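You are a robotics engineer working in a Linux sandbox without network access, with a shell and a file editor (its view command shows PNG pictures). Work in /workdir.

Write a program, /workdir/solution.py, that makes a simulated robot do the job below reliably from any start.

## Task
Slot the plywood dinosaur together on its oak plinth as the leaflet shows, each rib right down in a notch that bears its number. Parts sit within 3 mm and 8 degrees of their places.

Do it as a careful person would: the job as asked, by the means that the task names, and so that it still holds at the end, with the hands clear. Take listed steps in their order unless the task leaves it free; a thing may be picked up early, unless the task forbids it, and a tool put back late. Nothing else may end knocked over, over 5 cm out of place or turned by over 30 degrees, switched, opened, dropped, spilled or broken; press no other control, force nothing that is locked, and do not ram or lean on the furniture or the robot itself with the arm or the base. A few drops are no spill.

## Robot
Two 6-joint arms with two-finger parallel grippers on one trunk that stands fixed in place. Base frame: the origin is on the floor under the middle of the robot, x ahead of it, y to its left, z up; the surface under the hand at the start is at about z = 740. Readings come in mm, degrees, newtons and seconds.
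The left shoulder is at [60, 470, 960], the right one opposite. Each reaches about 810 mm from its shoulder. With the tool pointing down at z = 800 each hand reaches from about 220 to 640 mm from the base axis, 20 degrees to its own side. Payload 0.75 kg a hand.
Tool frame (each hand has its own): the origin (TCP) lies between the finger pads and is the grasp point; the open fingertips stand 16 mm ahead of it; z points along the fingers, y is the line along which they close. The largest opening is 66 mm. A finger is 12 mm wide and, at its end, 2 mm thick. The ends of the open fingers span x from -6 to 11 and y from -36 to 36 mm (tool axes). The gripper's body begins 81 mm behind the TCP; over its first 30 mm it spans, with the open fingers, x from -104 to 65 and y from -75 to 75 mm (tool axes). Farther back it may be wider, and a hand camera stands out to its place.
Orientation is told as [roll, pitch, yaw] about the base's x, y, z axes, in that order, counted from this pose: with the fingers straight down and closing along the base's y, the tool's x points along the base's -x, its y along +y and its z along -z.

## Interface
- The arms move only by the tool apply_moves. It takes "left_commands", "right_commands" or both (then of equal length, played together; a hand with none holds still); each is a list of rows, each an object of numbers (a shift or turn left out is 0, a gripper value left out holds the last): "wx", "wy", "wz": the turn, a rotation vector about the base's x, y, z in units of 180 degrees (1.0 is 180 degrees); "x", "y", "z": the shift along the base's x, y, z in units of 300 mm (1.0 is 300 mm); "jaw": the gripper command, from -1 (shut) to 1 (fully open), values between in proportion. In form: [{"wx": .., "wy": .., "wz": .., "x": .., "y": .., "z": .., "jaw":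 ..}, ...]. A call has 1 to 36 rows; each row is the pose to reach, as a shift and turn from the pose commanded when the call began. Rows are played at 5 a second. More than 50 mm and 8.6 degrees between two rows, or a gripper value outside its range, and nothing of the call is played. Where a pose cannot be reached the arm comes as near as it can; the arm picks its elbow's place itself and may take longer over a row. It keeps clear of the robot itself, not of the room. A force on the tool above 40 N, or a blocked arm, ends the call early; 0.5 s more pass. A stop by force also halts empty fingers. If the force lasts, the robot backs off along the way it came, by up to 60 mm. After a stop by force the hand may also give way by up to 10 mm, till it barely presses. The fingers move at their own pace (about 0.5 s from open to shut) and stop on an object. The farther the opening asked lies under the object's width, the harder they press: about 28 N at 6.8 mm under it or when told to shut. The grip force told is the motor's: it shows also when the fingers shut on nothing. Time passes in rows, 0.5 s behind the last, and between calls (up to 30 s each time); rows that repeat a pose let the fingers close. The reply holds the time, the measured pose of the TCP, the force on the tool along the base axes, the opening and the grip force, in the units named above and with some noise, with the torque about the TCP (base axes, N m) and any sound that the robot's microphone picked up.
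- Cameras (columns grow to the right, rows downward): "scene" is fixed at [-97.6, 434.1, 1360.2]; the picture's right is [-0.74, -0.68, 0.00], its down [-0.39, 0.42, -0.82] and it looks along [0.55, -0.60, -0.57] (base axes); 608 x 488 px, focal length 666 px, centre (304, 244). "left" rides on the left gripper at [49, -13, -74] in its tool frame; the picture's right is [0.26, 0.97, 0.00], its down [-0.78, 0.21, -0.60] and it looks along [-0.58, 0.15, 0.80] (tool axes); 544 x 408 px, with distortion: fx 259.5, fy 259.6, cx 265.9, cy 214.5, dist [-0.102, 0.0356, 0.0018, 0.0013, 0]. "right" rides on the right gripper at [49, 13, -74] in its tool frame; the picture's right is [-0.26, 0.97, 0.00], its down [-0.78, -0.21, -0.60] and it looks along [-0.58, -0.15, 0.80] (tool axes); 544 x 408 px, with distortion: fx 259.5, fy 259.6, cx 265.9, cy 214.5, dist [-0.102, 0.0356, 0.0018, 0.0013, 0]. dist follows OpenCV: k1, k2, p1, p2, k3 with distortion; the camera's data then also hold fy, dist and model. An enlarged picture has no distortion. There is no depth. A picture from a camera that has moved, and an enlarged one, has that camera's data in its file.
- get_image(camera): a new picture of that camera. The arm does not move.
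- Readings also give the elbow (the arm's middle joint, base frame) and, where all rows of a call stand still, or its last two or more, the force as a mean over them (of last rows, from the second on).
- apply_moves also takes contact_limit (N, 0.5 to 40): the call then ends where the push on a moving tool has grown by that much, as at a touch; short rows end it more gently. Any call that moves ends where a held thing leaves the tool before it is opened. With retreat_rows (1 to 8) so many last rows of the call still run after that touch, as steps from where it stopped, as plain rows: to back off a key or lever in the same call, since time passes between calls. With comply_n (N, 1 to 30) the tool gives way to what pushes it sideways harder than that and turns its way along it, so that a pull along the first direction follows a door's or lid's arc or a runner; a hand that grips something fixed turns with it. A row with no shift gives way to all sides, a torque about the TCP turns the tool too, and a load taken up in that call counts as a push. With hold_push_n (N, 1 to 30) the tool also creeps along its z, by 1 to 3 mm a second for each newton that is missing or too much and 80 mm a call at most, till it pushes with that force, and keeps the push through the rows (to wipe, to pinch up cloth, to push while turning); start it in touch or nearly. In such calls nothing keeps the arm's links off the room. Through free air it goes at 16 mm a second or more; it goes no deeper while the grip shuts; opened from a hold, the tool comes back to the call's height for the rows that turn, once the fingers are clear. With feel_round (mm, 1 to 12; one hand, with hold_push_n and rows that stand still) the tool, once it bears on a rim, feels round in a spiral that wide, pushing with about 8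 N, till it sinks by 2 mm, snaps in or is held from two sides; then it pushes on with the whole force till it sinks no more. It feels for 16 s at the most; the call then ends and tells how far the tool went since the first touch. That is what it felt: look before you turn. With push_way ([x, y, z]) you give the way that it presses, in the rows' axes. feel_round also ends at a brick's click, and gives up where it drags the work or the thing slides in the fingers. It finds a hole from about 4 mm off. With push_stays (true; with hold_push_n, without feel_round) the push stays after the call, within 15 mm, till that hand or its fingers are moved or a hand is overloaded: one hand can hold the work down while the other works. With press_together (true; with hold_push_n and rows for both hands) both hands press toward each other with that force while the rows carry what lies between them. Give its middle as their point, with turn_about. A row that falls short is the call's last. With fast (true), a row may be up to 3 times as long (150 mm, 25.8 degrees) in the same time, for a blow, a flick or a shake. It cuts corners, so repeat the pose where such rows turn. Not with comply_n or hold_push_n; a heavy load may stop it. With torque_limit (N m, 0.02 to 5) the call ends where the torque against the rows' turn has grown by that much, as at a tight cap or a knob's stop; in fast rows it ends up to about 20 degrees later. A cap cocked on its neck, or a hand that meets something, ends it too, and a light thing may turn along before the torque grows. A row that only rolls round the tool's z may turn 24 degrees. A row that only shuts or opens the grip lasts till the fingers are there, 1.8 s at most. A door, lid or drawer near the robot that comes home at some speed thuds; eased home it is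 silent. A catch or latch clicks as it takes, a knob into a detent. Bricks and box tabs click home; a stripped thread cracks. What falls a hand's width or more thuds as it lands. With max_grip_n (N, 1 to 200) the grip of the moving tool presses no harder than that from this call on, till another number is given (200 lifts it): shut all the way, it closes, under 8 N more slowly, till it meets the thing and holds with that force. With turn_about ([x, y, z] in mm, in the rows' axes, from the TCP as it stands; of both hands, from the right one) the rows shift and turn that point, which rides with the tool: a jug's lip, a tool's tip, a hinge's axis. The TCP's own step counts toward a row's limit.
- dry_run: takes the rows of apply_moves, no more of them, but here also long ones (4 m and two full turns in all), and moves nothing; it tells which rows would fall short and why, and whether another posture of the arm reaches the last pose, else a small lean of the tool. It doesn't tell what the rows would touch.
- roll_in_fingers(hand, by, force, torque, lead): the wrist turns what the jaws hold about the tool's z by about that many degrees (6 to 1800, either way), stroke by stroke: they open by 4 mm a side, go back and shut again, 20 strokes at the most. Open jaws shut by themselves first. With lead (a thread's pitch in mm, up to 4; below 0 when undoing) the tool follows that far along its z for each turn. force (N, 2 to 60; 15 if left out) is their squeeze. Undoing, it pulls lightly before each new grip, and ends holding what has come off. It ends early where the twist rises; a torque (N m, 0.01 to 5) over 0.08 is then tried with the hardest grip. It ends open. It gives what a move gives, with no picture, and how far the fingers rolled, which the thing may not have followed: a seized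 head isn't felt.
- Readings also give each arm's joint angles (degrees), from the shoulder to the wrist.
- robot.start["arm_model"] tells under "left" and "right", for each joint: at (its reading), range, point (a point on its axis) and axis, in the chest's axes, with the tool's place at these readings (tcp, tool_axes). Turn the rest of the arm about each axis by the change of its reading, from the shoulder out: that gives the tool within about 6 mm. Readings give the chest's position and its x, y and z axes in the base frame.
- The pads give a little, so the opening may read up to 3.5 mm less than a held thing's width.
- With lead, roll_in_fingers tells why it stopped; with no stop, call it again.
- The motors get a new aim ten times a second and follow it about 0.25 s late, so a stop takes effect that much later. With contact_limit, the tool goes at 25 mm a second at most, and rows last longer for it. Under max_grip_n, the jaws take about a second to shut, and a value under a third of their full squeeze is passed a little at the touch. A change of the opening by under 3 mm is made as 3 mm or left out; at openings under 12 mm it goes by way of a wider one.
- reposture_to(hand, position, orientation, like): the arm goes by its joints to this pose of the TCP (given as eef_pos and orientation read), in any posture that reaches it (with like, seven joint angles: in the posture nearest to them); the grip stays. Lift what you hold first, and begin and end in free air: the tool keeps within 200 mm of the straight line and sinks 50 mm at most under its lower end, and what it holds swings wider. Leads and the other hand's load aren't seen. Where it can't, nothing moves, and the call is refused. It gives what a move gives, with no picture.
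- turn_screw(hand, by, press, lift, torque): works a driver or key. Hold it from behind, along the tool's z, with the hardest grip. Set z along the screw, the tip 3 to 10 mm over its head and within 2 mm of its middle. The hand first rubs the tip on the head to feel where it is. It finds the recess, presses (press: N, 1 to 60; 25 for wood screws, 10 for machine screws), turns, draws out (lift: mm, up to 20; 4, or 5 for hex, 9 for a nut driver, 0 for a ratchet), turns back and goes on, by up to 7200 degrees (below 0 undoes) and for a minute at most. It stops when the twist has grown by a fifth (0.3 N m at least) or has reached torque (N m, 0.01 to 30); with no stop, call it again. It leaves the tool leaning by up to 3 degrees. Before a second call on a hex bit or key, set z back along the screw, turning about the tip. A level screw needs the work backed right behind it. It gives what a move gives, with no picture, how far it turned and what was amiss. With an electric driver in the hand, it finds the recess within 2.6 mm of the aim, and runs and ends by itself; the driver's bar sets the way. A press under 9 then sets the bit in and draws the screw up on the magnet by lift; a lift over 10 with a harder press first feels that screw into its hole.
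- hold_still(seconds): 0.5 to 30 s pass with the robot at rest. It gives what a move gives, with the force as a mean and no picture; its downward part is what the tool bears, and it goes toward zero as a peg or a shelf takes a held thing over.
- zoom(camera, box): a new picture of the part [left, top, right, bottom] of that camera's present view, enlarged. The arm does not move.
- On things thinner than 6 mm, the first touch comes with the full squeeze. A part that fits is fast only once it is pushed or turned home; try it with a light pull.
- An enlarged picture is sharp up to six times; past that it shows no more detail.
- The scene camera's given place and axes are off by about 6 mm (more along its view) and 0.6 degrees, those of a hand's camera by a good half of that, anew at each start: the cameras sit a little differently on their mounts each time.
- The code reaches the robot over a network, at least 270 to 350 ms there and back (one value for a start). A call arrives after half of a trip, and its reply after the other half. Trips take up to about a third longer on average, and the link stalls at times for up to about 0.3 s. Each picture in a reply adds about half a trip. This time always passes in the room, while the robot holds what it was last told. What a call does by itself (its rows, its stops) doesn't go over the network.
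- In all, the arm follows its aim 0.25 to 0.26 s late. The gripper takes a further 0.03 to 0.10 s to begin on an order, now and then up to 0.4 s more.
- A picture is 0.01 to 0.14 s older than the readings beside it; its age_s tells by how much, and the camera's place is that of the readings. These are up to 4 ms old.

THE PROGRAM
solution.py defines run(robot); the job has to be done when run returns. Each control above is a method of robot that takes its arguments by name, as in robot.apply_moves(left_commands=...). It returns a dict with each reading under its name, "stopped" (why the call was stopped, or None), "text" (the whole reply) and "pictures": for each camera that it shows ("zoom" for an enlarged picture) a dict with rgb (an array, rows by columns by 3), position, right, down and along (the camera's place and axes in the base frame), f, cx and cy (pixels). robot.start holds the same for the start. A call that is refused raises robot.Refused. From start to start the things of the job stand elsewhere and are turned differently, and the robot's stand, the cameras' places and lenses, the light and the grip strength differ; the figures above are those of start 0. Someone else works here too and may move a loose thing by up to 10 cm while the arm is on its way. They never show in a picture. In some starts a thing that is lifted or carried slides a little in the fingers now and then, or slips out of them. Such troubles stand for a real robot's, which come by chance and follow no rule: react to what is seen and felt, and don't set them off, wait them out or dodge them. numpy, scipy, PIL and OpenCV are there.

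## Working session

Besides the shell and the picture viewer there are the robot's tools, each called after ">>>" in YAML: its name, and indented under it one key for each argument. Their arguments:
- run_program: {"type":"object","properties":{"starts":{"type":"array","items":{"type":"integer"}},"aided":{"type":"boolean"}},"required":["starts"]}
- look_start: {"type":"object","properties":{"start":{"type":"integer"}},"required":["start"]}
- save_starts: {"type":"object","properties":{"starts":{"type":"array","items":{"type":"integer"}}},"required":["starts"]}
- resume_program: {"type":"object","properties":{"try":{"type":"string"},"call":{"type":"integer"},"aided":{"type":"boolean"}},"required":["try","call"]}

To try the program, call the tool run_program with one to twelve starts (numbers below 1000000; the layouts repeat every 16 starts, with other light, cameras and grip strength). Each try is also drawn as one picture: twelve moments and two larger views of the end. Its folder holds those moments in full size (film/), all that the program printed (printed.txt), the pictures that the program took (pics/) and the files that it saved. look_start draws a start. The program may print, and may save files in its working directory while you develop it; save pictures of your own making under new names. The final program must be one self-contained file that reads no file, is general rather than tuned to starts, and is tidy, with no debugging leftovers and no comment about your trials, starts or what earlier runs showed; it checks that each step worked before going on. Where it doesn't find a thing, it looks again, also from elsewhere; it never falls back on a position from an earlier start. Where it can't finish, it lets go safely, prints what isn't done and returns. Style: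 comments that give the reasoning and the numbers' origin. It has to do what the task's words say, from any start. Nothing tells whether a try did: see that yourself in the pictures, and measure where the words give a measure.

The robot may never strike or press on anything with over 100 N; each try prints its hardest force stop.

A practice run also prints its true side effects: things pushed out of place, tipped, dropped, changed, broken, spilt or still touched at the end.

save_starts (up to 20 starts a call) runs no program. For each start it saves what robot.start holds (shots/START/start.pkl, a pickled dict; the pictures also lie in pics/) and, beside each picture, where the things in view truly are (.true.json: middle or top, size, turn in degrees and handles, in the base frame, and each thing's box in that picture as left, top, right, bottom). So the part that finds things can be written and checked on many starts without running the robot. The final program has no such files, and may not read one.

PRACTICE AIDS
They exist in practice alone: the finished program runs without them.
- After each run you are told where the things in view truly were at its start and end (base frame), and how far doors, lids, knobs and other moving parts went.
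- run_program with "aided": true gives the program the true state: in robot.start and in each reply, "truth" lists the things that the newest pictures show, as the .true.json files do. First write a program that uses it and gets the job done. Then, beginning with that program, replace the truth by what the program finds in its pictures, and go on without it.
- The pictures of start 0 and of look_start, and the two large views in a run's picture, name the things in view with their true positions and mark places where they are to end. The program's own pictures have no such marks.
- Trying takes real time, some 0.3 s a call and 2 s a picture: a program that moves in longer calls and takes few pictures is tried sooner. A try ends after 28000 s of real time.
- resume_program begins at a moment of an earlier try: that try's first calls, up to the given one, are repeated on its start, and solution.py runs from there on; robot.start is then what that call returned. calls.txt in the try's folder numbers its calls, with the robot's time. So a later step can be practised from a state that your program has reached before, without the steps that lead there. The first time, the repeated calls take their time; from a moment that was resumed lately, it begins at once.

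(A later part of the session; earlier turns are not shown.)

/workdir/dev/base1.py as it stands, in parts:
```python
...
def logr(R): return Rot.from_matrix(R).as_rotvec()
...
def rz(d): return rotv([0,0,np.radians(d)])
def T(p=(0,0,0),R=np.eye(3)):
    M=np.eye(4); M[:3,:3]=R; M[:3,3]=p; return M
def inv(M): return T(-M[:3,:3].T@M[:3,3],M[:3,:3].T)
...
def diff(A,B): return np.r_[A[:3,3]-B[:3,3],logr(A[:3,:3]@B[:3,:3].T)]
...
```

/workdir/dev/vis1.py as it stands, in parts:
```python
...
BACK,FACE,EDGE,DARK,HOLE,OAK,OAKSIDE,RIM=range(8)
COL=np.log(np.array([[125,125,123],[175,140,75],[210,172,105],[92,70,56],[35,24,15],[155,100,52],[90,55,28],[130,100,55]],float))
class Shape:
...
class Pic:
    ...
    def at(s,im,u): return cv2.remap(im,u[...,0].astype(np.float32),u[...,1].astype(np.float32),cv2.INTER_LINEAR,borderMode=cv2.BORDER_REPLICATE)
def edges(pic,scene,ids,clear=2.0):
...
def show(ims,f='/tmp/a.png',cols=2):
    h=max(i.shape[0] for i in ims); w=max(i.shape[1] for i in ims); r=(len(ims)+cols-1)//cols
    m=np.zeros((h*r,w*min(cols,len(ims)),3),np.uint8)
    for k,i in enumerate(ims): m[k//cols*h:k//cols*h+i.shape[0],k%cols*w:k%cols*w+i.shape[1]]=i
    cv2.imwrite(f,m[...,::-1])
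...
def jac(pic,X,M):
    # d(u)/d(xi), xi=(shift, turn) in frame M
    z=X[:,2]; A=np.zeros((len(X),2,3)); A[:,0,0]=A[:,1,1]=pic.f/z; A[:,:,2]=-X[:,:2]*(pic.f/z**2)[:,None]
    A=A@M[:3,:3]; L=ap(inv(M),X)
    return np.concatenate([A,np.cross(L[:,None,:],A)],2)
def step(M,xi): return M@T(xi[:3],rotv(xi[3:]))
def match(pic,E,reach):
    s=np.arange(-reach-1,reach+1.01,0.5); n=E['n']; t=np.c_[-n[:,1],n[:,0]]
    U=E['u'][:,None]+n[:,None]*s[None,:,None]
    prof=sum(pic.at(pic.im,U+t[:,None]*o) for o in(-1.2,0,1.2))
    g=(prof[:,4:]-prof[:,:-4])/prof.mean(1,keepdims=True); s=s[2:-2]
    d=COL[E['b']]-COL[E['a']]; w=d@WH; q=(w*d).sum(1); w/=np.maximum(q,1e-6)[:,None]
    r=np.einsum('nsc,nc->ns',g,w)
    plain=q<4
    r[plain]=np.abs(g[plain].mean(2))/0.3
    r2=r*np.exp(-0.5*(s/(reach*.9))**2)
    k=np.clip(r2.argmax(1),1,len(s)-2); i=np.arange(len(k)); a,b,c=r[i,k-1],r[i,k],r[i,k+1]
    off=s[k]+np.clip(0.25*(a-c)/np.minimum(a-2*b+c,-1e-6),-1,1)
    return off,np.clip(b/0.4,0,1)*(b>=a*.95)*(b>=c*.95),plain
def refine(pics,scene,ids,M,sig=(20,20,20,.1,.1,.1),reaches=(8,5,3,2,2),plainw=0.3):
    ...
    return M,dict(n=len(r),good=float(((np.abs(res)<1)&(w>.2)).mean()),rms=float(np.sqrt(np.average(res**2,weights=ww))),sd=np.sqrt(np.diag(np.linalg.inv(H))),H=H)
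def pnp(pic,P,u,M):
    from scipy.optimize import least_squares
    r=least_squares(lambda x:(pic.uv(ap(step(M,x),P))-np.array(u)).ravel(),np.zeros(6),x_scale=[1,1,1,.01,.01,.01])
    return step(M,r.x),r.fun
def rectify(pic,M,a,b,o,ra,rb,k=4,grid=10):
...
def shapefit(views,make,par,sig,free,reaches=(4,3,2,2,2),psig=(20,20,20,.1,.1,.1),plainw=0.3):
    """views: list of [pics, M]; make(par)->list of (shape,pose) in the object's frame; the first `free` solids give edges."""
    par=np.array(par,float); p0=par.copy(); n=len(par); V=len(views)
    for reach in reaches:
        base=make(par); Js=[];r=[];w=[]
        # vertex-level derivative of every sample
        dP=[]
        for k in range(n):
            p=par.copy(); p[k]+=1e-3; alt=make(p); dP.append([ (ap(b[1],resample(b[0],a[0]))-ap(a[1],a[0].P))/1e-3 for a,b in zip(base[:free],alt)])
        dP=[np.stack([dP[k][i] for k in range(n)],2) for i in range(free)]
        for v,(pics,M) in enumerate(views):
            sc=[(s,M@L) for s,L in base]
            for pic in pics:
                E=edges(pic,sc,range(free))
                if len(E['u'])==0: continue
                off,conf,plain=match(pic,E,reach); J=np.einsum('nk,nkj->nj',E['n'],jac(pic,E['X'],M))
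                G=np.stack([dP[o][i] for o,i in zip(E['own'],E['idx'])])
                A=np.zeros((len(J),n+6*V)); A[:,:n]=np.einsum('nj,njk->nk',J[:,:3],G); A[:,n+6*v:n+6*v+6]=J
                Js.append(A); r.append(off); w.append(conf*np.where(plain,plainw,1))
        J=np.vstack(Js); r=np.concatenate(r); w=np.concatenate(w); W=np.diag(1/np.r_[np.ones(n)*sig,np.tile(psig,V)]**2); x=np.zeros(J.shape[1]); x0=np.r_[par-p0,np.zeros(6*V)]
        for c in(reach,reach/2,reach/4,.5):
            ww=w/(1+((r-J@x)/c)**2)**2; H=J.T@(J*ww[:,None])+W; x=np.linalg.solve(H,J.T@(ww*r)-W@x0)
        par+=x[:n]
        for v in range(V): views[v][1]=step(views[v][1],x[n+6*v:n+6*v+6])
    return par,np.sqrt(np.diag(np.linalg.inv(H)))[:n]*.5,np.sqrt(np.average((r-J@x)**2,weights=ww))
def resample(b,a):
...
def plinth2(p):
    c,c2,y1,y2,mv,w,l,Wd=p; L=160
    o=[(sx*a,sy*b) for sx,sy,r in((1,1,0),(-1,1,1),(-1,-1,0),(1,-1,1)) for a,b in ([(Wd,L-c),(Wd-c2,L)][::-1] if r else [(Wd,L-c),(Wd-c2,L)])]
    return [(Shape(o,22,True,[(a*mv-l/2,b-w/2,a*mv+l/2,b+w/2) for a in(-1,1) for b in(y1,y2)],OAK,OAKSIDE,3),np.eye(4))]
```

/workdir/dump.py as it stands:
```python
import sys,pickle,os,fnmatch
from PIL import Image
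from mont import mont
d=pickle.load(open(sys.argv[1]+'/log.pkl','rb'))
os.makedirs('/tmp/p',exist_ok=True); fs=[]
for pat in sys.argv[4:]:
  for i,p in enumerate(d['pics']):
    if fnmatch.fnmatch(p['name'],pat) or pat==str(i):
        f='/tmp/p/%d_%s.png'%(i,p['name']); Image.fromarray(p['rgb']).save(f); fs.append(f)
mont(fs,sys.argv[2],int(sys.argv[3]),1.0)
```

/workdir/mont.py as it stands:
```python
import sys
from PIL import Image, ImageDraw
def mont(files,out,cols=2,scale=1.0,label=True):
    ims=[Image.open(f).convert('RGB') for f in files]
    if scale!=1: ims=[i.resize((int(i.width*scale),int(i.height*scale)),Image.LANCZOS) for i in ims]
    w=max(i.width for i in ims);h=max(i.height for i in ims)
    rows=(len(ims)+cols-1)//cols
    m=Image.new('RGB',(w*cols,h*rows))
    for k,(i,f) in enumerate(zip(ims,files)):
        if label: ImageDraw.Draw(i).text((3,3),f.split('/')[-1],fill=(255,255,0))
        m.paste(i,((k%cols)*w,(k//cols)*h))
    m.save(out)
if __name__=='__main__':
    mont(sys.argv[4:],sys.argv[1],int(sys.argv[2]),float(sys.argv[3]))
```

>>> run_program:
  starts: [8,0,1,2]
  aided: true

```text
start 8: the program ran to its end; ended at 16 s after 21 calls; force stops 0; side effects: none; picture: runs/006_start8/film.png
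truly, at the start (base frame, mm): oak plinth middle [429.0, -284.0, 751.0], turned -71.0 degrees; leg frame middle [635.0, 55.0, 796.0], turned 0.0 degrees; leg frame middle [635.0, -595.0, 796.0], turned 0.0 degrees; dinosaur backbone middle [615.0, -279.0, 785.0], turned -90.0 degrees; size one rib middle [425.0, 55.0, 778.0], turned 0.0 degrees; size two rib middle [395.0, -595.0, 783.0], turned 0.0 degrees; size three rib middle [515.0, 55.0, 787.0], turned 0.0 degrees; size four rib middle [485.0, -595.0, 792.0], turned 0.0 degrees; size five rib middle [485.0, 55.0, 796.0], turned 0.0 degrees; size six rib middle [605.0, -595.0, 801.0], turned 0.0 degrees; size seven rib middle [575.0, 55.0, 805.0], turned 0.0 degrees; size seven rib middle [545.0, -595.0, 805.0], turned 0.0 degrees; size six rib middle [605.0, 55.0, 801.0], turned 0.0 degrees; size five rib middle [575.0, -595.0, 796.0], turned 0.0 degrees; size four rib middle [545.0, 55.0, 792.0], turned 0.0 degrees; size three rib middle [515.0, -595.0, 787.0], turned 0.0 degrees
truly, at the end (base frame, mm): oak plinth middle [429.0, -284.0, 751.0], turned -71.0 degrees; leg frame middle [635.0, 55.0, 796.0], turned 0.0 degrees; leg frame middle [635.0, -595.0, 796.0], turned 0.0 degrees; dinosaur backbone middle [615.0, -279.0, 785.0], turned -90.0 degrees; size one rib middle [425.0, 55.0, 778.0], turned 0.0 degrees; size two rib middle [395.0, -595.0, 783.0], turned 0.0 degrees; size three rib middle [515.0, 55.0, 787.0], turned 0.0 degrees; size four rib middle [485.0, -595.0, 792.0], turned 0.0 degrees; size five rib middle [485.0, 55.0, 796.0], turned 0.0 degrees; size six rib middle [605.0, -595.0, 801.0], turned 0.0 degrees; size seven rib middle [575.0, 55.0, 805.0], turned 0.0 degrees; size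 seven rib middle [545.0, -595.0, 805.0], turned 0.0 degrees; size six rib middle [605.0, 55.0, 801.0], turned 0.0 degrees; size five rib middle [575.0, -595.0, 796.0], turned 0.0 degrees; size four rib middle [545.0, 55.0, 792.0], turned 0.0 degrees; size three rib middle [515.0, -595.0, 787.0], turned 0.0 degrees
left go [ 300.  600. 1100.] err [-1.  -1.6  4.7] [-1.2 -0.1  0.2] F [-3.8, -2.2, -4.4] gap 66.0 t 3.5
right go [ 200. -800. 1150.] err [0.1 1.1 1.9] [ 1.2 -0.4  0. ] F [-2.7, 6.0, -6.5] gap 66.0 t 7.5

start 0: the program ran to its end; ended at 19 s after 21 calls; force stops 1, the hardest at 79 N; side effects: none; picture: runs/006_start0/film.png
truly, at the start (base frame, mm): oak plinth middle [410.0, -139.0, 751.0], turned 90.0 degrees; leg frame middle [535.0, 155.0, 796.0], turned 0.0 degrees; leg frame middle [535.0, -495.0, 796.0], turned 0.0 degrees; dinosaur backbone middle [515.0, -179.0, 785.0], turned -90.0 degrees; size one rib middle [325.0, 155.0, 778.0], turned 0.0 degrees; size two rib middle [295.0, -495.0, 783.0], turned 0.0 degrees; size three rib middle [415.0, 155.0, 787.0], turned 0.0 degrees; size four rib middle [385.0, -495.0, 792.0], turned 0.0 degrees; size five rib middle [385.0, 155.0, 796.0], turned 0.0 degrees; size six rib middle [505.0, -495.0, 801.0], turned 0.0 degrees; size seven rib middle [475.0, 155.0, 805.0], turned 0.0 degrees; size seven rib middle [445.0, -495.0, 805.0], turned 0.0 degrees; size six rib middle [505.0, 155.0, 801.0], turned 0.0 degrees; size five rib middle [475.0, -495.0, 796.0], turned 0.0 degrees; size four rib middle [445.0, 155.0, 792.0], turned 0.0 degrees; size three rib middle [415.0, -495.0, 787.0], turned 0.0 degrees
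truly, at the end (base frame, mm): oak plinth middle [410.0, -139.0, 751.0], turned 90.0 degrees; leg frame middle [535.0, 155.0, 796.0], turned 0.0 degrees; leg frame middle [535.0, -495.0, 796.0], turned 0.0 degrees; dinosaur backbone middle [515.0, -179.0, 785.0], turned -90.0 degrees; size one rib middle [325.0, 155.0, 778.0], turned 0.0 degrees; size two rib middle [295.0, -495.0, 783.0], turned 0.0 degrees; size three rib middle [415.0, 155.0, 787.0], turned 0.0 degrees; size four rib middle [385.0, -495.0, 792.0], turned 0.0 degrees; size five rib middle [385.0, 155.0, 796.0], turned 0.0 degrees; size six rib middle [505.0, -495.0, 801.0], turned 0.0 degrees; size seven rib middle [475.0, 155.0, 805.0], turned 0.0 degrees; size seven rib middle [445.0, -495.0, 805.0], turned 0.0 degrees; size six rib middle [505.0, 155.0, 801.0], turned 0.0 degrees; size five rib middle [475.0, -495.0, 796.0], turned 0.0 degrees; size four rib middle [445.0, 155.0, 792.0], turned 0.0 degrees; size three rib middle [415.0, -495.0, 787.0], turned 0.0 degrees
left go [ 300.  600. 1100.] err [-3.5 -1.3  4.4] [-0.9 -0.1 -0. ] F [-3.9, -3.0, -3.6] gap 65.9 t 3.3
STOP stopped in row 20 (right hand): the force on the tool passed its limit at 79 N (the readings are from after the stop); the commanded pose is now the measured one
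right go [ 200. -800. 1150.] err [ 4.3 27.3  5.8] [ 2.7  0.1 -0.1] F [-1.3, 3.5, 4.1] gap 65.9 t 8.5

start 1: the program ran to its end; ended at 17 s after 21 calls; force stops 0; side effects: none; picture: runs/006_start1/film.png
truly, at the start (base frame, mm): oak plinth middle [404.0, -183.0, 751.0], turned -88.0 degrees; leg frame middle [535.0, 105.0, 796.0], turned 0.0 degrees; leg frame middle [535.0, -545.0, 796.0], turned 0.0 degrees; dinosaur backbone middle [515.0, -229.0, 785.0], turned -90.0 degrees; size one rib middle [325.0, 105.0, 778.0], turned 0.0 degrees; size two rib middle [295.0, -545.0, 783.0], turned 0.0 degrees; size three rib middle [415.0, 105.0, 787.0], turned 0.0 degrees; size four rib middle [385.0, -545.0, 792.0], turned 0.0 degrees; size five rib middle [385.0, 105.0, 796.0], turned 0.0 degrees; size six rib middle [505.0, -545.0, 801.0], turned 0.0 degrees; size seven rib middle [475.0, 105.0, 805.0], turned 0.0 degrees; size seven rib middle [445.0, -545.0, 805.0], turned 0.0 degrees; size six rib middle [505.0, 105.0, 801.0], turned 0.0 degrees; size five rib middle [475.0, -545.0, 796.0], turned 0.0 degrees; size four rib middle [445.0, 105.0, 792.0], turned 0.0 degrees; size three rib middle [415.0, -545.0, 787.0], turned 0.0 degrees
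truly, at the end (base frame, mm): oak plinth middle [404.0, -183.0, 751.0], turned -88.0 degrees; leg frame middle [535.0, 105.0, 796.0], turned 0.0 degrees; leg frame middle [535.0, -545.0, 796.0], turned 0.0 degrees; dinosaur backbone middle [515.0, -229.0, 785.0], turned -90.0 degrees; size one rib middle [325.0, 105.0, 778.0], turned 0.0 degrees; size two rib middle [295.0, -545.0, 783.0], turned 0.0 degrees; size three rib middle [415.0, 105.0, 787.0], turned 0.0 degrees; size four rib middle [385.0, -545.0, 792.0], turned 0.0 degrees; size five rib middle [385.0, 105.0, 796.0], turned 0.0 degrees; size six rib middle [505.0, -545.0, 801.0], turned 0.0 degrees; size seven rib middle [475.0, 105.0, 805.0], turned 0.0 degrees; size seven rib middle [445.0, -545.0, 805.0], turned 0.0 degrees; size six rib middle [505.0, 105.0, 801.0], turned 0.0 degrees; size five rib middle [475.0, -545.0, 796.0], turned 0.0 degrees; size four rib middle [445.0, 105.0, 792.0], turned 0.0 degrees; size three rib middle [415.0, -545.0, 787.0], turned 0.0 degrees
left go [ 300.  600. 1100.] err [-3.1 -1.4  2.1] [-1.2  0.1 -0.1] F [-3.9, -2.8, -4.1] gap 65.9 t 3.5
right go [ 200. -800. 1150.] err [0.9 1.  2.4] [ 1.5  -0.5   0.01] F [-2.1, 6.2, -6.2] gap 65.9 t 7.9

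start 2: the program ran to its end; ended at 18 s after 21 calls; force stops 0; side effects: none; picture: runs/006_start2/film.png
truly, at the start (base frame, mm): oak plinth middle [381.0, -328.0, 751.0], turned 108.0 degrees; leg frame middle [585.0, 5.0, 796.0], turned 0.0 degrees; leg frame middle [585.0, -645.0, 796.0], turned 0.0 degrees; dinosaur backbone middle [565.0, -329.0, 785.0], turned -90.0 degrees; size one rib middle [375.0, 5.0, 778.0], turned 0.0 degrees; size two rib middle [345.0, -645.0, 783.0], turned 0.0 degrees; size three rib middle [465.0, 5.0, 787.0], turned 0.0 degrees; size four rib middle [435.0, -645.0, 792.0], turned 0.0 degrees; size five rib middle [435.0, 5.0, 796.0], turned 0.0 degrees; size six rib middle [555.0, -645.0, 801.0], turned 0.0 degrees; size seven rib middle [525.0, 5.0, 805.0], turned 0.0 degrees; size seven rib middle [495.0, -645.0, 805.0], turned 0.0 degrees; size six rib middle [555.0, 5.0, 801.0], turned 0.0 degrees; size five rib middle [525.0, -645.0, 796.0], turned 0.0 degrees; size four rib middle [495.0, 5.0, 792.0], turned 0.0 degrees; size three rib middle [465.0, -645.0, 787.0], turned 0.0 degrees
truly, at the end (base frame, mm): oak plinth middle [381.0, -328.0, 751.0], turned 108.0 degrees; leg frame middle [585.0, 5.0, 796.0], turned 0.0 degrees; leg frame middle [585.0, -645.0, 796.0], turned 0.0 degrees; dinosaur backbone middle [565.0, -329.0, 785.0], turned -90.0 degrees; size one rib middle [375.0, 5.0, 778.0], turned 0.0 degrees; size two rib middle [345.0, -645.0, 783.0], turned 0.0 degrees; size three rib middle [465.0, 5.0, 787.0], turned 0.0 degrees; size four rib middle [435.0, -645.0, 792.0], turned 0.0 degrees; size five rib middle [435.0, 5.0, 796.0], turned 0.0 degrees; size six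 rib middle [555.0, -645.0, 801.0], turned 0.0 degrees; size seven rib middle [525.0, 5.0, 805.0], turned 0.0 degrees; size seven rib middle [495.0, -645.0, 805.0], turned 0.0 degrees; size six rib middle [555.0, 5.0, 801.0], turned 0.0 degrees; size five rib middle [525.0, -645.0, 796.0], turned 0.0 degrees; size four rib middle [495.0, 5.0, 792.0], turned 0.0 degrees; size three rib middle [465.0, -645.0, 787.0], turned 0.0 degrees
left go [ 300.  600. 1100.] err [-3.   0.8  5.4] [-1.3  0.2  0.2] F [-2.7, -3.0, -4.0] gap 66.0 t 3.7
right go [ 200. -800. 1150.] err [-0.8 -1.9  4.2] [ 1.1 -0.5  0. ] F [-2.2, 6.0, -4.8] gap 66.0 t 7.8
```

```bash
cd /workdir; python3 dump.py runs/006_start8 /tmp/a.png 3 plinth 'rack?L' rackL 'leaf*_40' ; python3 dump.py runs/006_start1 /tmp/b.png 3 'bb-150' bb0 bb150 'rack?R' 'leaf'
```

```text
(no output)
```

View /tmp/a.png

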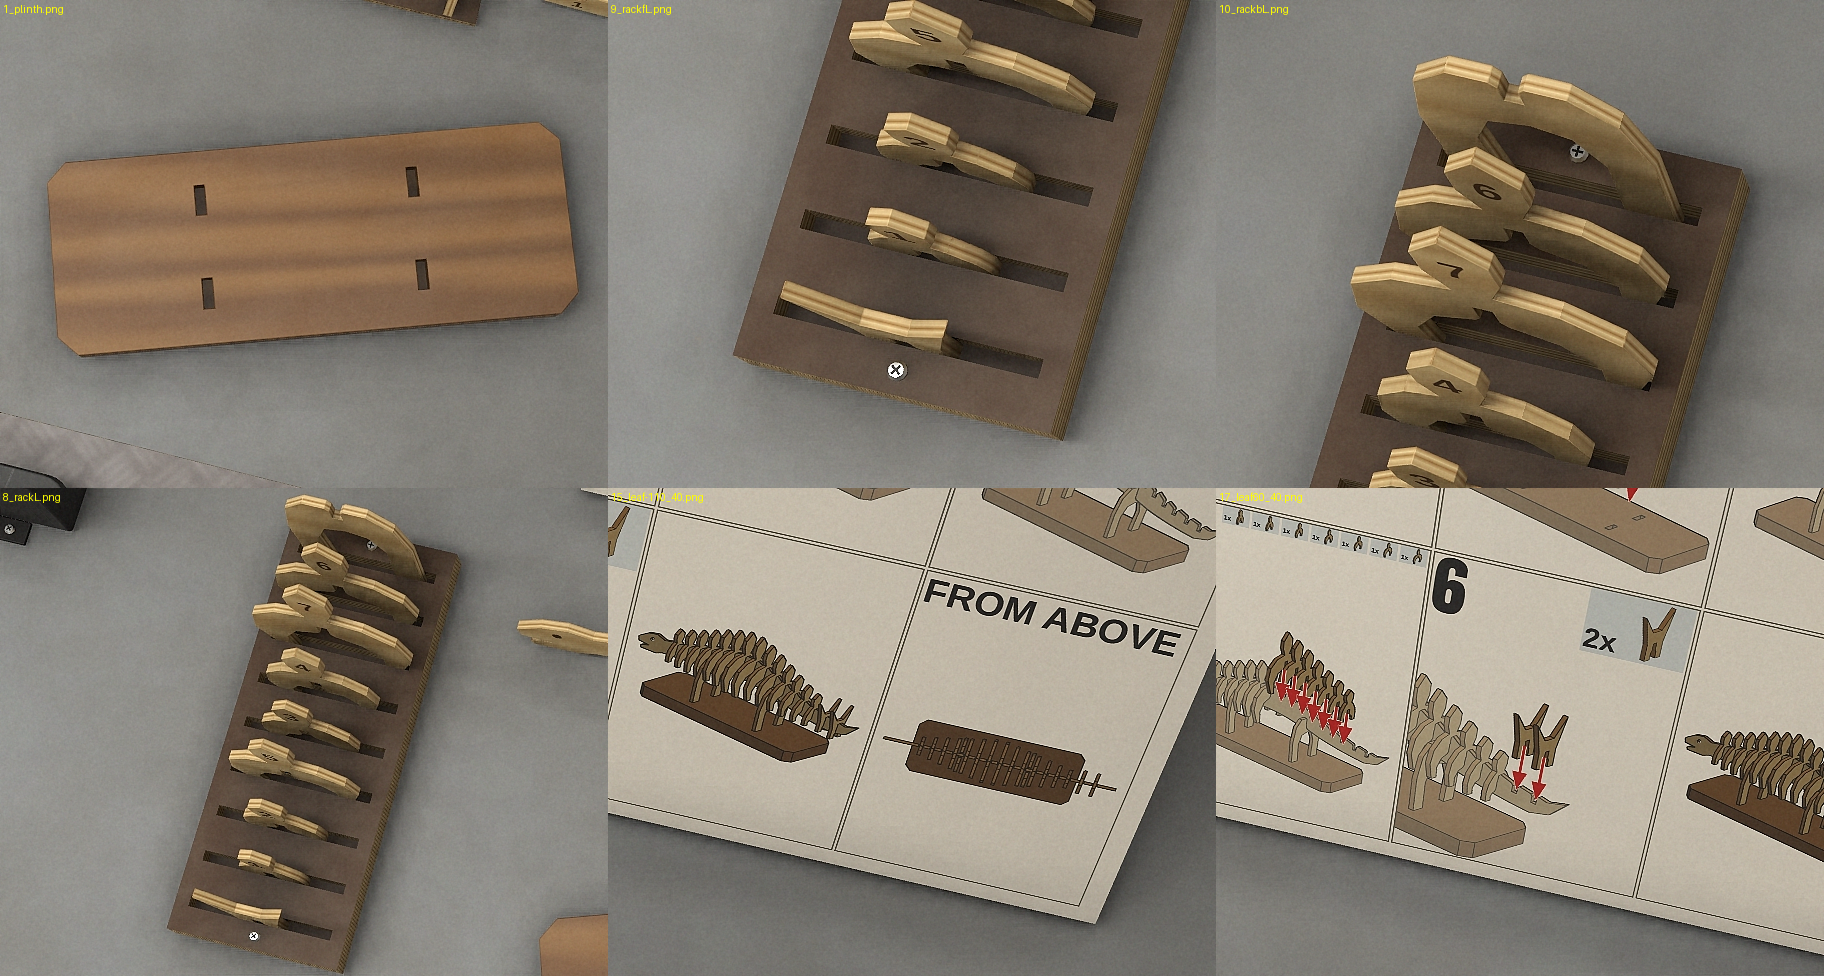

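View /tmp/b.png

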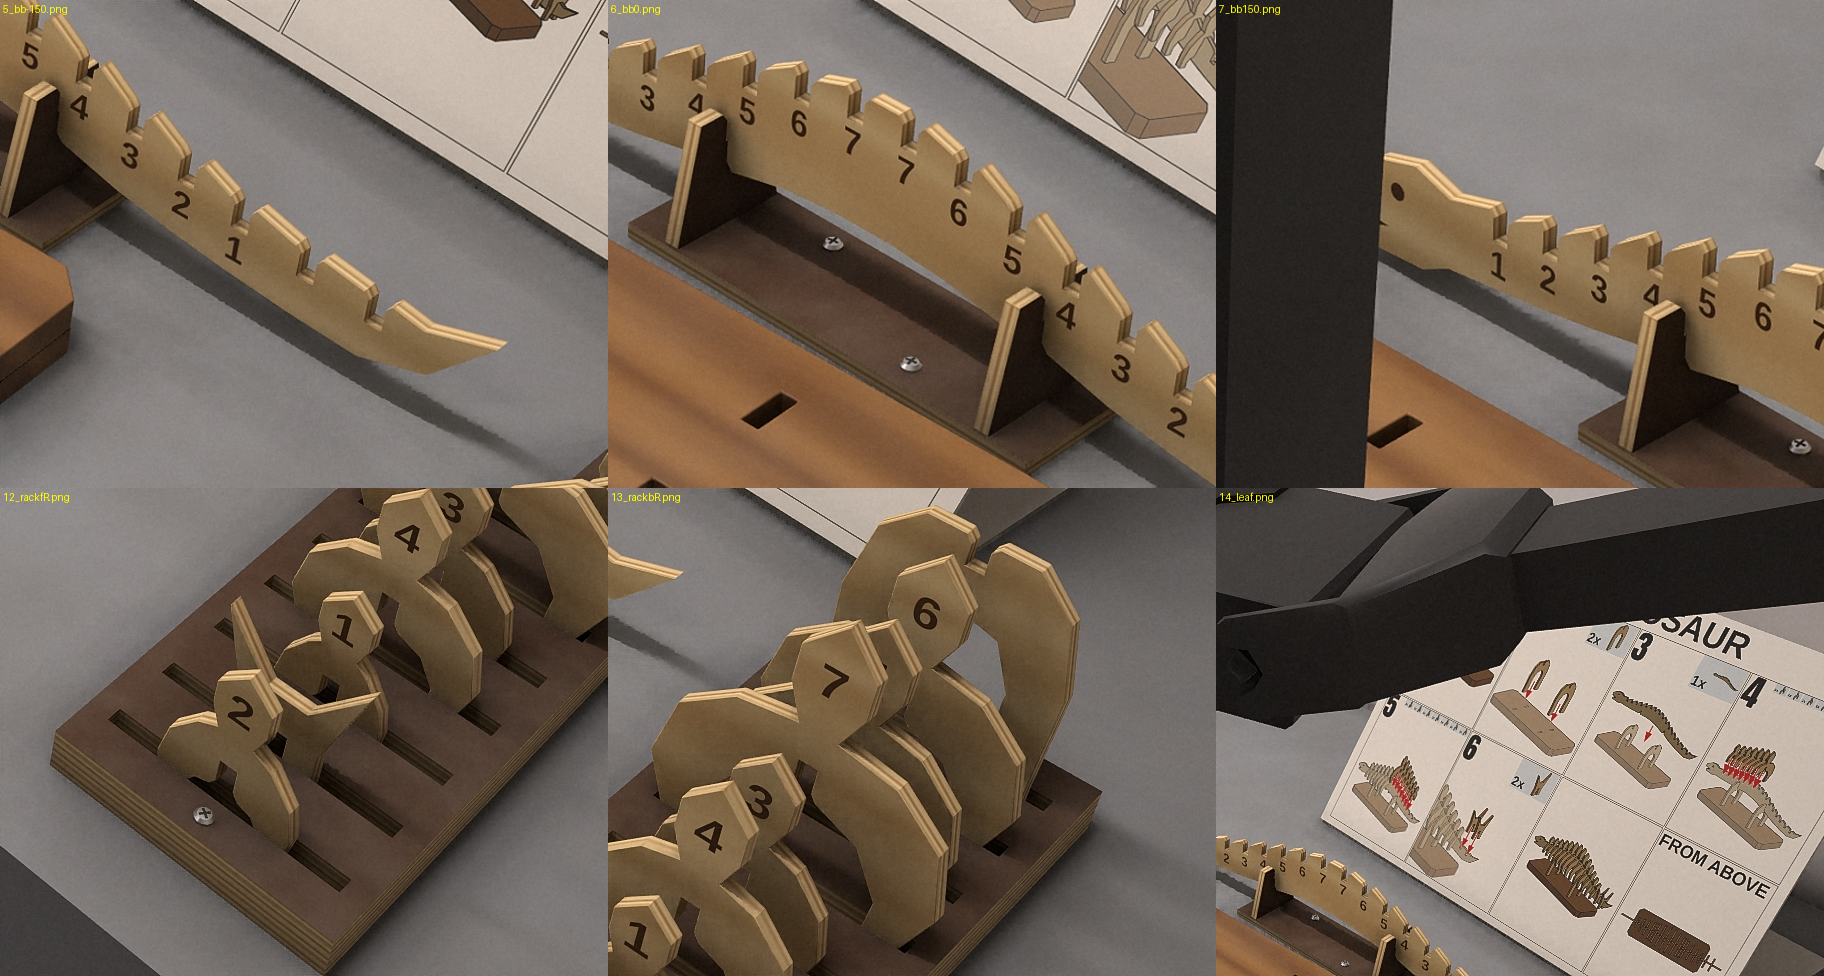

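```bash
cd /workdir; cat >> dev/vis1.py <<'EOF'
def rack2(p):
    L,W,h,l,w,x0=p
    return Shape([(-L+x0,-W),(L+x0,-W),(L+x0,W),(-L+x0,W)],h,True,[(30*k-w/2,-l,30*k+w/2,l) for k in range(-4,5)],DARK,RIM,3)
def truthof(d):
    tr={}
    for t in d['start']['truth']:
        tr[t['name']+('L' if t['centre'][1]>-200 else 'R')*('leg' in t['name'])]=t
    return tr
EOF
cat > /tmp/t.py <<'EOF'
import sys,json; sys.path.insert(0,'dev')
from vis1 import *
views=[];ims=[]
for s in (8,0,1,2):
    d=pickle.load(open(f'runs/006_start{s}/log.pkl','rb')); tr=truthof(d); t=tr['oak plinth']
    W=T(np.array(t['centre'])+[0,0,11],rz(t['yaw']-90)); par=[12,12,-66,66,29,7,19,60]; sh=plinth2(par)[0][0]
    pics=[Pic(p) for p in d['pics'] if p['name'].startswith('plinth')]; M=inv(pics[0].read)@W
    M,q=refine(pics[:1],[(sh,M)],[0],M,reaches=(25,25,25,20,15,8,8,8,5,3,2,2),sig=(20,20,20,.01,.01,.02))
    v=[[pics,M]]; print(s,t['yaw'],shapefit(v,plinth2,par,3,1,psig=(20,20,20,.003,.003,.02)))
    e=diff(W@inv(v[0][1]),pics[0].read); print('   ',e[:3],np.degrees(e[3:]))
    views+=v
    if s==8:
        C=v[0][1]@inv(W); L=np.array(tr['leg frameL']['centre'])
        pic=Pic([p for p in d['pics'] if p['name']=='rackL'][0])
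        ims.append(rectify(pic,C,(1,0,0),(0,1,0),(L[0]-120,L[1],760),(-170,170),(-80,80),k=4))
    if s==1:
        C=v[0][1]@inv(W); L=np.array(tr['leg frameR']['centre'])
        pic=Pic([p for p in d['pics'] if p['name']=='rackR'][0])
        ims.append(rectify(pic,C,(1,0,0),(0,1,0),(L[0]-120,L[1],760),(-170,170),(-80,80),k=4))
show(ims,cols=1)
EOF
python3 /tmp/t.py
```

```text
8 -71.0 (array([ 11.7 ,  11.61, -65.98,  65.82,  29.45,   5.92,  18.  ,  59.85]), array([0.18, 0.15, 0.06, 0.06, 0.08, 0.06, 0.16, 0.02]), np.float64(0.20588858058637458))
    [-13.35  -8.4   -6.04] [ 0.63 -0.57  0.05]
0 90.0 (array([ 11.71,  11.74, -66.17,  65.97,  29.  ,   8.74,  20.67,  59.86]), array([0.09, 0.08, 0.07, 0.07, 0.07, 0.08, 0.13, 0.07]), np.float64(0.16858847346056954))
    [-8.7  -3.52  3.78] [ 0.12 -0.02  0.11]
1 -88.0 (array([ 11.72,  11.72, -64.66,  67.18,  28.69,   6.72,  20.58,  59.2 ]), array([0.1 , 0.09, 0.11, 0.06, 0.1 , 0.08, 0.17, 0.08]), np.float64(0.16888341938697737))
    [ 1.58 -1.51 -2.88] [-0.36  0.15  0.03]
2 108.0 (array([ 11.83,  11.84, -66.3 ,  65.88,  29.07,   8.7 ,  17.28,  60.06]), array([0.1 , 0.09, 0.08, 0.08, 0.07, 0.09, 0.14, 0.05]), np.float64(0.16863323718797374))
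    [-1.99  1.99  2.81] [0.54 0.28 0.7 ]
```

View /tmp/a.png

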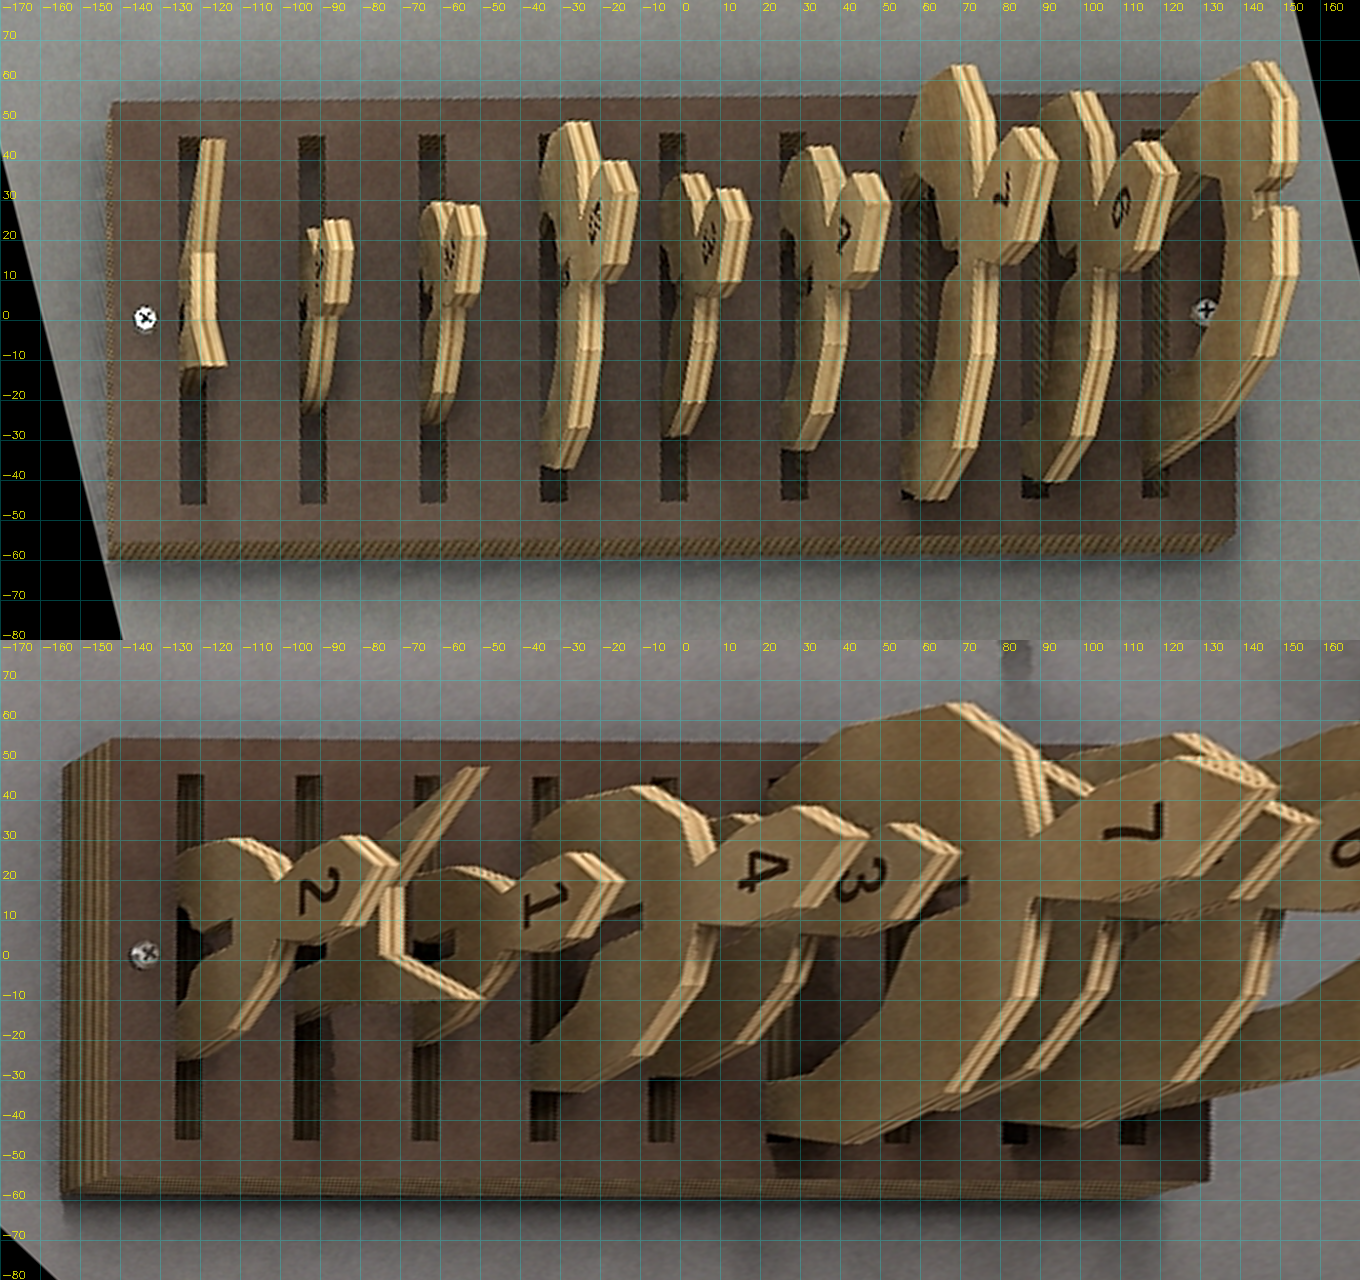

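```bash
cd /workdir; python3 - <<'EOF'
s=open('dev/vis1.py').read()
a=s.index('def match('); b=s.index('def pnp(')
s=s[:a]+'''def match(pic,E,reach,K=3):
    """up to K candidate edges along each sample's normal: offsets and scores"""
    s=np.arange(-reach-3,reach+3.01,0.5); n=E['n']; t=np.c_[-n[:,1],n[:,0]]
    U=E['u'][:,None]+n[:,None]*s[None,:,None]
    prof=sum(pic.at(pic.im,U+t[:,None]*o) for o in(-1.2,0,1.2))
    L=len(s); cut=lambda o: prof[:,6+o:L-6+o]
    A=cut(-5)+cut(-4)+cut(-3); B=cut(5)+cut(4)+cut(3); s=s[6:-6]
    g=(cut(2)-cut(-2))/prof.mean(1,keepdims=True); lum=g.mean(2,keepdims=True)
    g=np.sqrt((lum[...,0])**2+4*((g-lum)**2).mean(2))
    d=COL[E['b']]-COL[E['a']]; hole=(E['a']==HOLE)|(E['b']==HOLE)
    S=0.3**2*np.ones((3,3))+np.where(hole,.12,.045)[:,None,None]**2*np.eye(3)+0.3**2*d[:,:,None]*d[:,None,:]
    e=np.log(B/A)-d[:,None]; gate=np.exp(-0.25*np.einsum('nsi,nij,nsj->ns',e,np.linalg.inv(S),e,optimize=True))
    a,b,c=g[:,:-2],g[:,1:-1],g[:,2:]
    sc=np.where((b>a)&(b>=c),gate[:,1:-1]*b**2/(b**2+0.12**2),0)
    off=s[1:-1]+0.25*(a-c)/np.minimum(a-2*b+c,-1e-6)
    k=np.argsort(-sc,1)[:,:K]; plain=np.isin(E['a'],(FACE,EDGE))&np.isin(E['b'],(FACE,EDGE))|(E['a']==E['b'])
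    return np.take_along_axis(off,k,1).clip(-reach,reach),np.take_along_axis(sc,k,1),plain
def solve(J,off,sc,W,x0,scales):
    x=np.zeros(J.shape[1])
    for c in scales:
        p=sc*np.exp(-0.5*((off-(J@x)[:,None])/c)**2); tot=p.sum(1)+1e-9
        r=(p*off).sum(1)/tot; w=tot/(tot+0.1)*sc.max(1)*0.3
        H=J.T@(J*w[:,None])+W; x=np.linalg.solve(H,J.T@(w*r)-W@x0)
    return x,H,r-J@x,w
def refine(pics,scene,ids,M,sig=(20,20,20,.1,.1,.1),reaches=(8,4,3),plainw=0.3):
    M0=M; scene=list(scene); rel=[inv(M)@scene[i][1] for i in ids]; W=np.diag(1/np.array(sig,float)**2)
    for reach in reaches:
        J=[];r=[];w=[]
        for pic in pics:
            E=edges(pic,scene,ids)
            if len(E['u'])==0: continue
            off,conf,plain=match(pic,E,reach)
            J.append(np.einsum('nk,nkj->nj',E['n'],jac(pic,E['X'],M))); r.append(off); w.append(conf*np.where(plain,plainw*(reach<=4),1)[:,None])
        J=np.vstack(J); r=np.concatenate(r); w=np.concatenate(w)
        D=inv(M0)@M; x0=np.r_[D[:3,3],logr(D[:3,:3])]
        xi,H,res,ww=solve(J,r,w,W,x0,np.geomspace(reach*.6,max(.5,reach/6),8))
        M=step(M,xi)
        for i,L in zip(ids,rel): scene[i]=(scene[i][0],M@L)
    return M,dict(n=len(r),good=float(((np.abs(res)<1)&(ww>.03)).mean()),rms=float(np.sqrt(np.average(res**2,weights=ww+1e-12))),sd=np.sqrt(np.diag(np.linalg.inv(H))),H=H)
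'''+s[b:]
a=s.index("                Js.append(A)"); b=s.index("        par+=x[:n]")
s=s[:a]+'''                Js.append(A); r.append(off); w.append(conf*np.where(plain,plainw,1)[:,None])
        J=np.vstack(Js); r=np.concatenate(r); w=np.concatenate(w); W=np.diag(1/np.r_[np.ones(n)*sig,np.tile(psig,V)]**2); x0=np.r_[par-p0,np.zeros(6*V)]
        x,H,res,ww=solve(J,r,w,W,x0,np.geomspace(reach*.6,max(.5,reach/6),8))
'''+s[b:]
s=s.replace("np.sqrt(np.average((r-J@x)**2,weights=ww))","round(float(np.sqrt(np.average(res**2,weights=ww))),2)")
s=s.replace("[35,24,15]","[60,45,32]")
open('dev/vis1.py','w').write(s)
EOF
cat > /tmp/t.py <<'EOF'
import sys,json; sys.path.insert(0,'dev')
from vis1 import *
cal={};ims=[]
rp=[140,55,18,45.5,7,0]
for s in (8,0,1,2):
    d=pickle.load(open(f'runs/006_start{s}/log.pkl','rb')); tr=truthof(d); t=tr['oak plinth']
    W=T(np.array(t['centre'])+[0,0,11],rz(t['yaw']-90)); par=[12,12,-66,66,29,7,19,60]; sh=plinth2(par)[0][0]
    pics=[Pic(p) for p in d['pics'] if p['name'].startswith('plinth')]; M=inv(pics[0].read)@W
    M,q=refine(pics[:1],[(sh,M)],[0],M,reaches=(25,25,15,8,5,3),sig=(20,20,20,.01,.01,.02))
    v=[[pics,M]]; print(s,t['yaw'],shapefit(v,plinth2,par,3,1,psig=(20,20,20,.003,.003,.02)))
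    C=v[0][1]@inv(W)
    RL=np.array(tr['leg frameL']['centre']); RR=np.array(tr['leg frameR']['centre'])
    def make(p): return [(rack2(p[:6]),T([R[0]-120,R[1],740+p[2]])) for R in(RL,RR)]+[(sh,W@T([p[6],p[7],0],rz(p[8])))]
    pics=[Pic(p) for p in d['pics'] if p['name'].startswith(('rack','plinth'))]
    sc=[(a,C@b) for a,b in make(rp+[0,0,0])]
    O=C@T([450,-200,750]); O,q=refine(pics,sc,[0,1,2],O,reaches=(15,10,8,5,3)); C=O@T([-450,200,-750])
    v=[[pics,C]]; print('   ',shapefit(v,make,rp+[0,0,0],2,3)); cal[s]=v[0][1]
pickle.dump(cal,open('dev/cal.pkl','wb'))
def face(s,name,side,k,rng=55,top=125):
    d=pickle.load(open(f'runs/006_start{s}/log.pkl','rb')); R=truthof(d)['leg frame'+side]['centre']
    pic=Pic([p for p in d['pics'] if p['name']==name+side][0])
    return rectify(pic,cal[s],(0,1,0),(0,0,1),(R[0]-240+30*k-3,R[1],746),(-rng,rng),(0,top),k=5)
show([face(1,'rackb','R',5),face(1,'rackf','R',3),face(1,'rackf','R',0),face(0,'rackf','L',0),face(1,'rackb','R',8),face(0,'rackb','L',8)],cols=3)
EOF
python3 /tmp/t.py
```

```text
8 -71.0 (array([ 11.85,  11.91, -65.62,  65.49,  28.88,   6.32,  19.28,  59.91]), array([0.42, 0.39, 0.13, 0.15, 0.16, 0.15, 0.32, 0.05]), 0.29)
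    (array([140.01,  54.98,  18.42,  46.  ,   6.74,   0.03,  -0.26,   0.36,  -0.22]), array([0.05, 0.03, 0.18, 0.04, 0.03, 0.05, 0.05, 0.07, 0.03]), 0.27)
0 90.0 (array([ 11.8 ,  11.8 , -66.19,  65.96,  29.  ,   8.71,  20.61,  59.93]), array([0.21, 0.19, 0.25, 0.21, 0.24, 0.3 , 0.46, 0.11]), 0.18)
    (array([140.03,  54.91,  18.26,  46.03,   6.15,   0.29,   0.74,  -0.29,   0.12]), array([0.07, 0.04, 0.08, 0.06, 0.05, 0.06, 0.07, 0.06, 0.02]), 0.28)
1 -88.0 (array([ 11.79,  11.78, -66.06,  65.95,  28.89,   8.97,  20.76,  59.67]), array([0.23, 0.24, 0.39, 0.27, 0.23, 0.46, 0.43, 0.12]), 0.2)
    (array([139.91,  54.97,  18.23,  45.97,   6.83,  -0.07,  -0.  ,   0.38,   0.43]), array([0.14, 0.03, 0.07, 0.06, 0.04, 0.13, 0.08, 0.07, 0.03]), 0.27)
2 108.0 (array([ 12.02,  11.96, -67.35,  64.83,  29.04,   6.6 ,  18.81,  60.09]), array([0.24, 0.22, 0.22, 0.23, 0.27, 0.3 , 0.52, 0.08]), 0.2)
    (array([140.01,  54.91,  18.2 ,  45.97,   6.34,   0.21,   0.81,   0.3 ,  -0.13]), array([0.04, 0.04, 0.1 , 0.06, 0.03, 0.04, 0.05, 0.08, 0.02]), 0.33)
```

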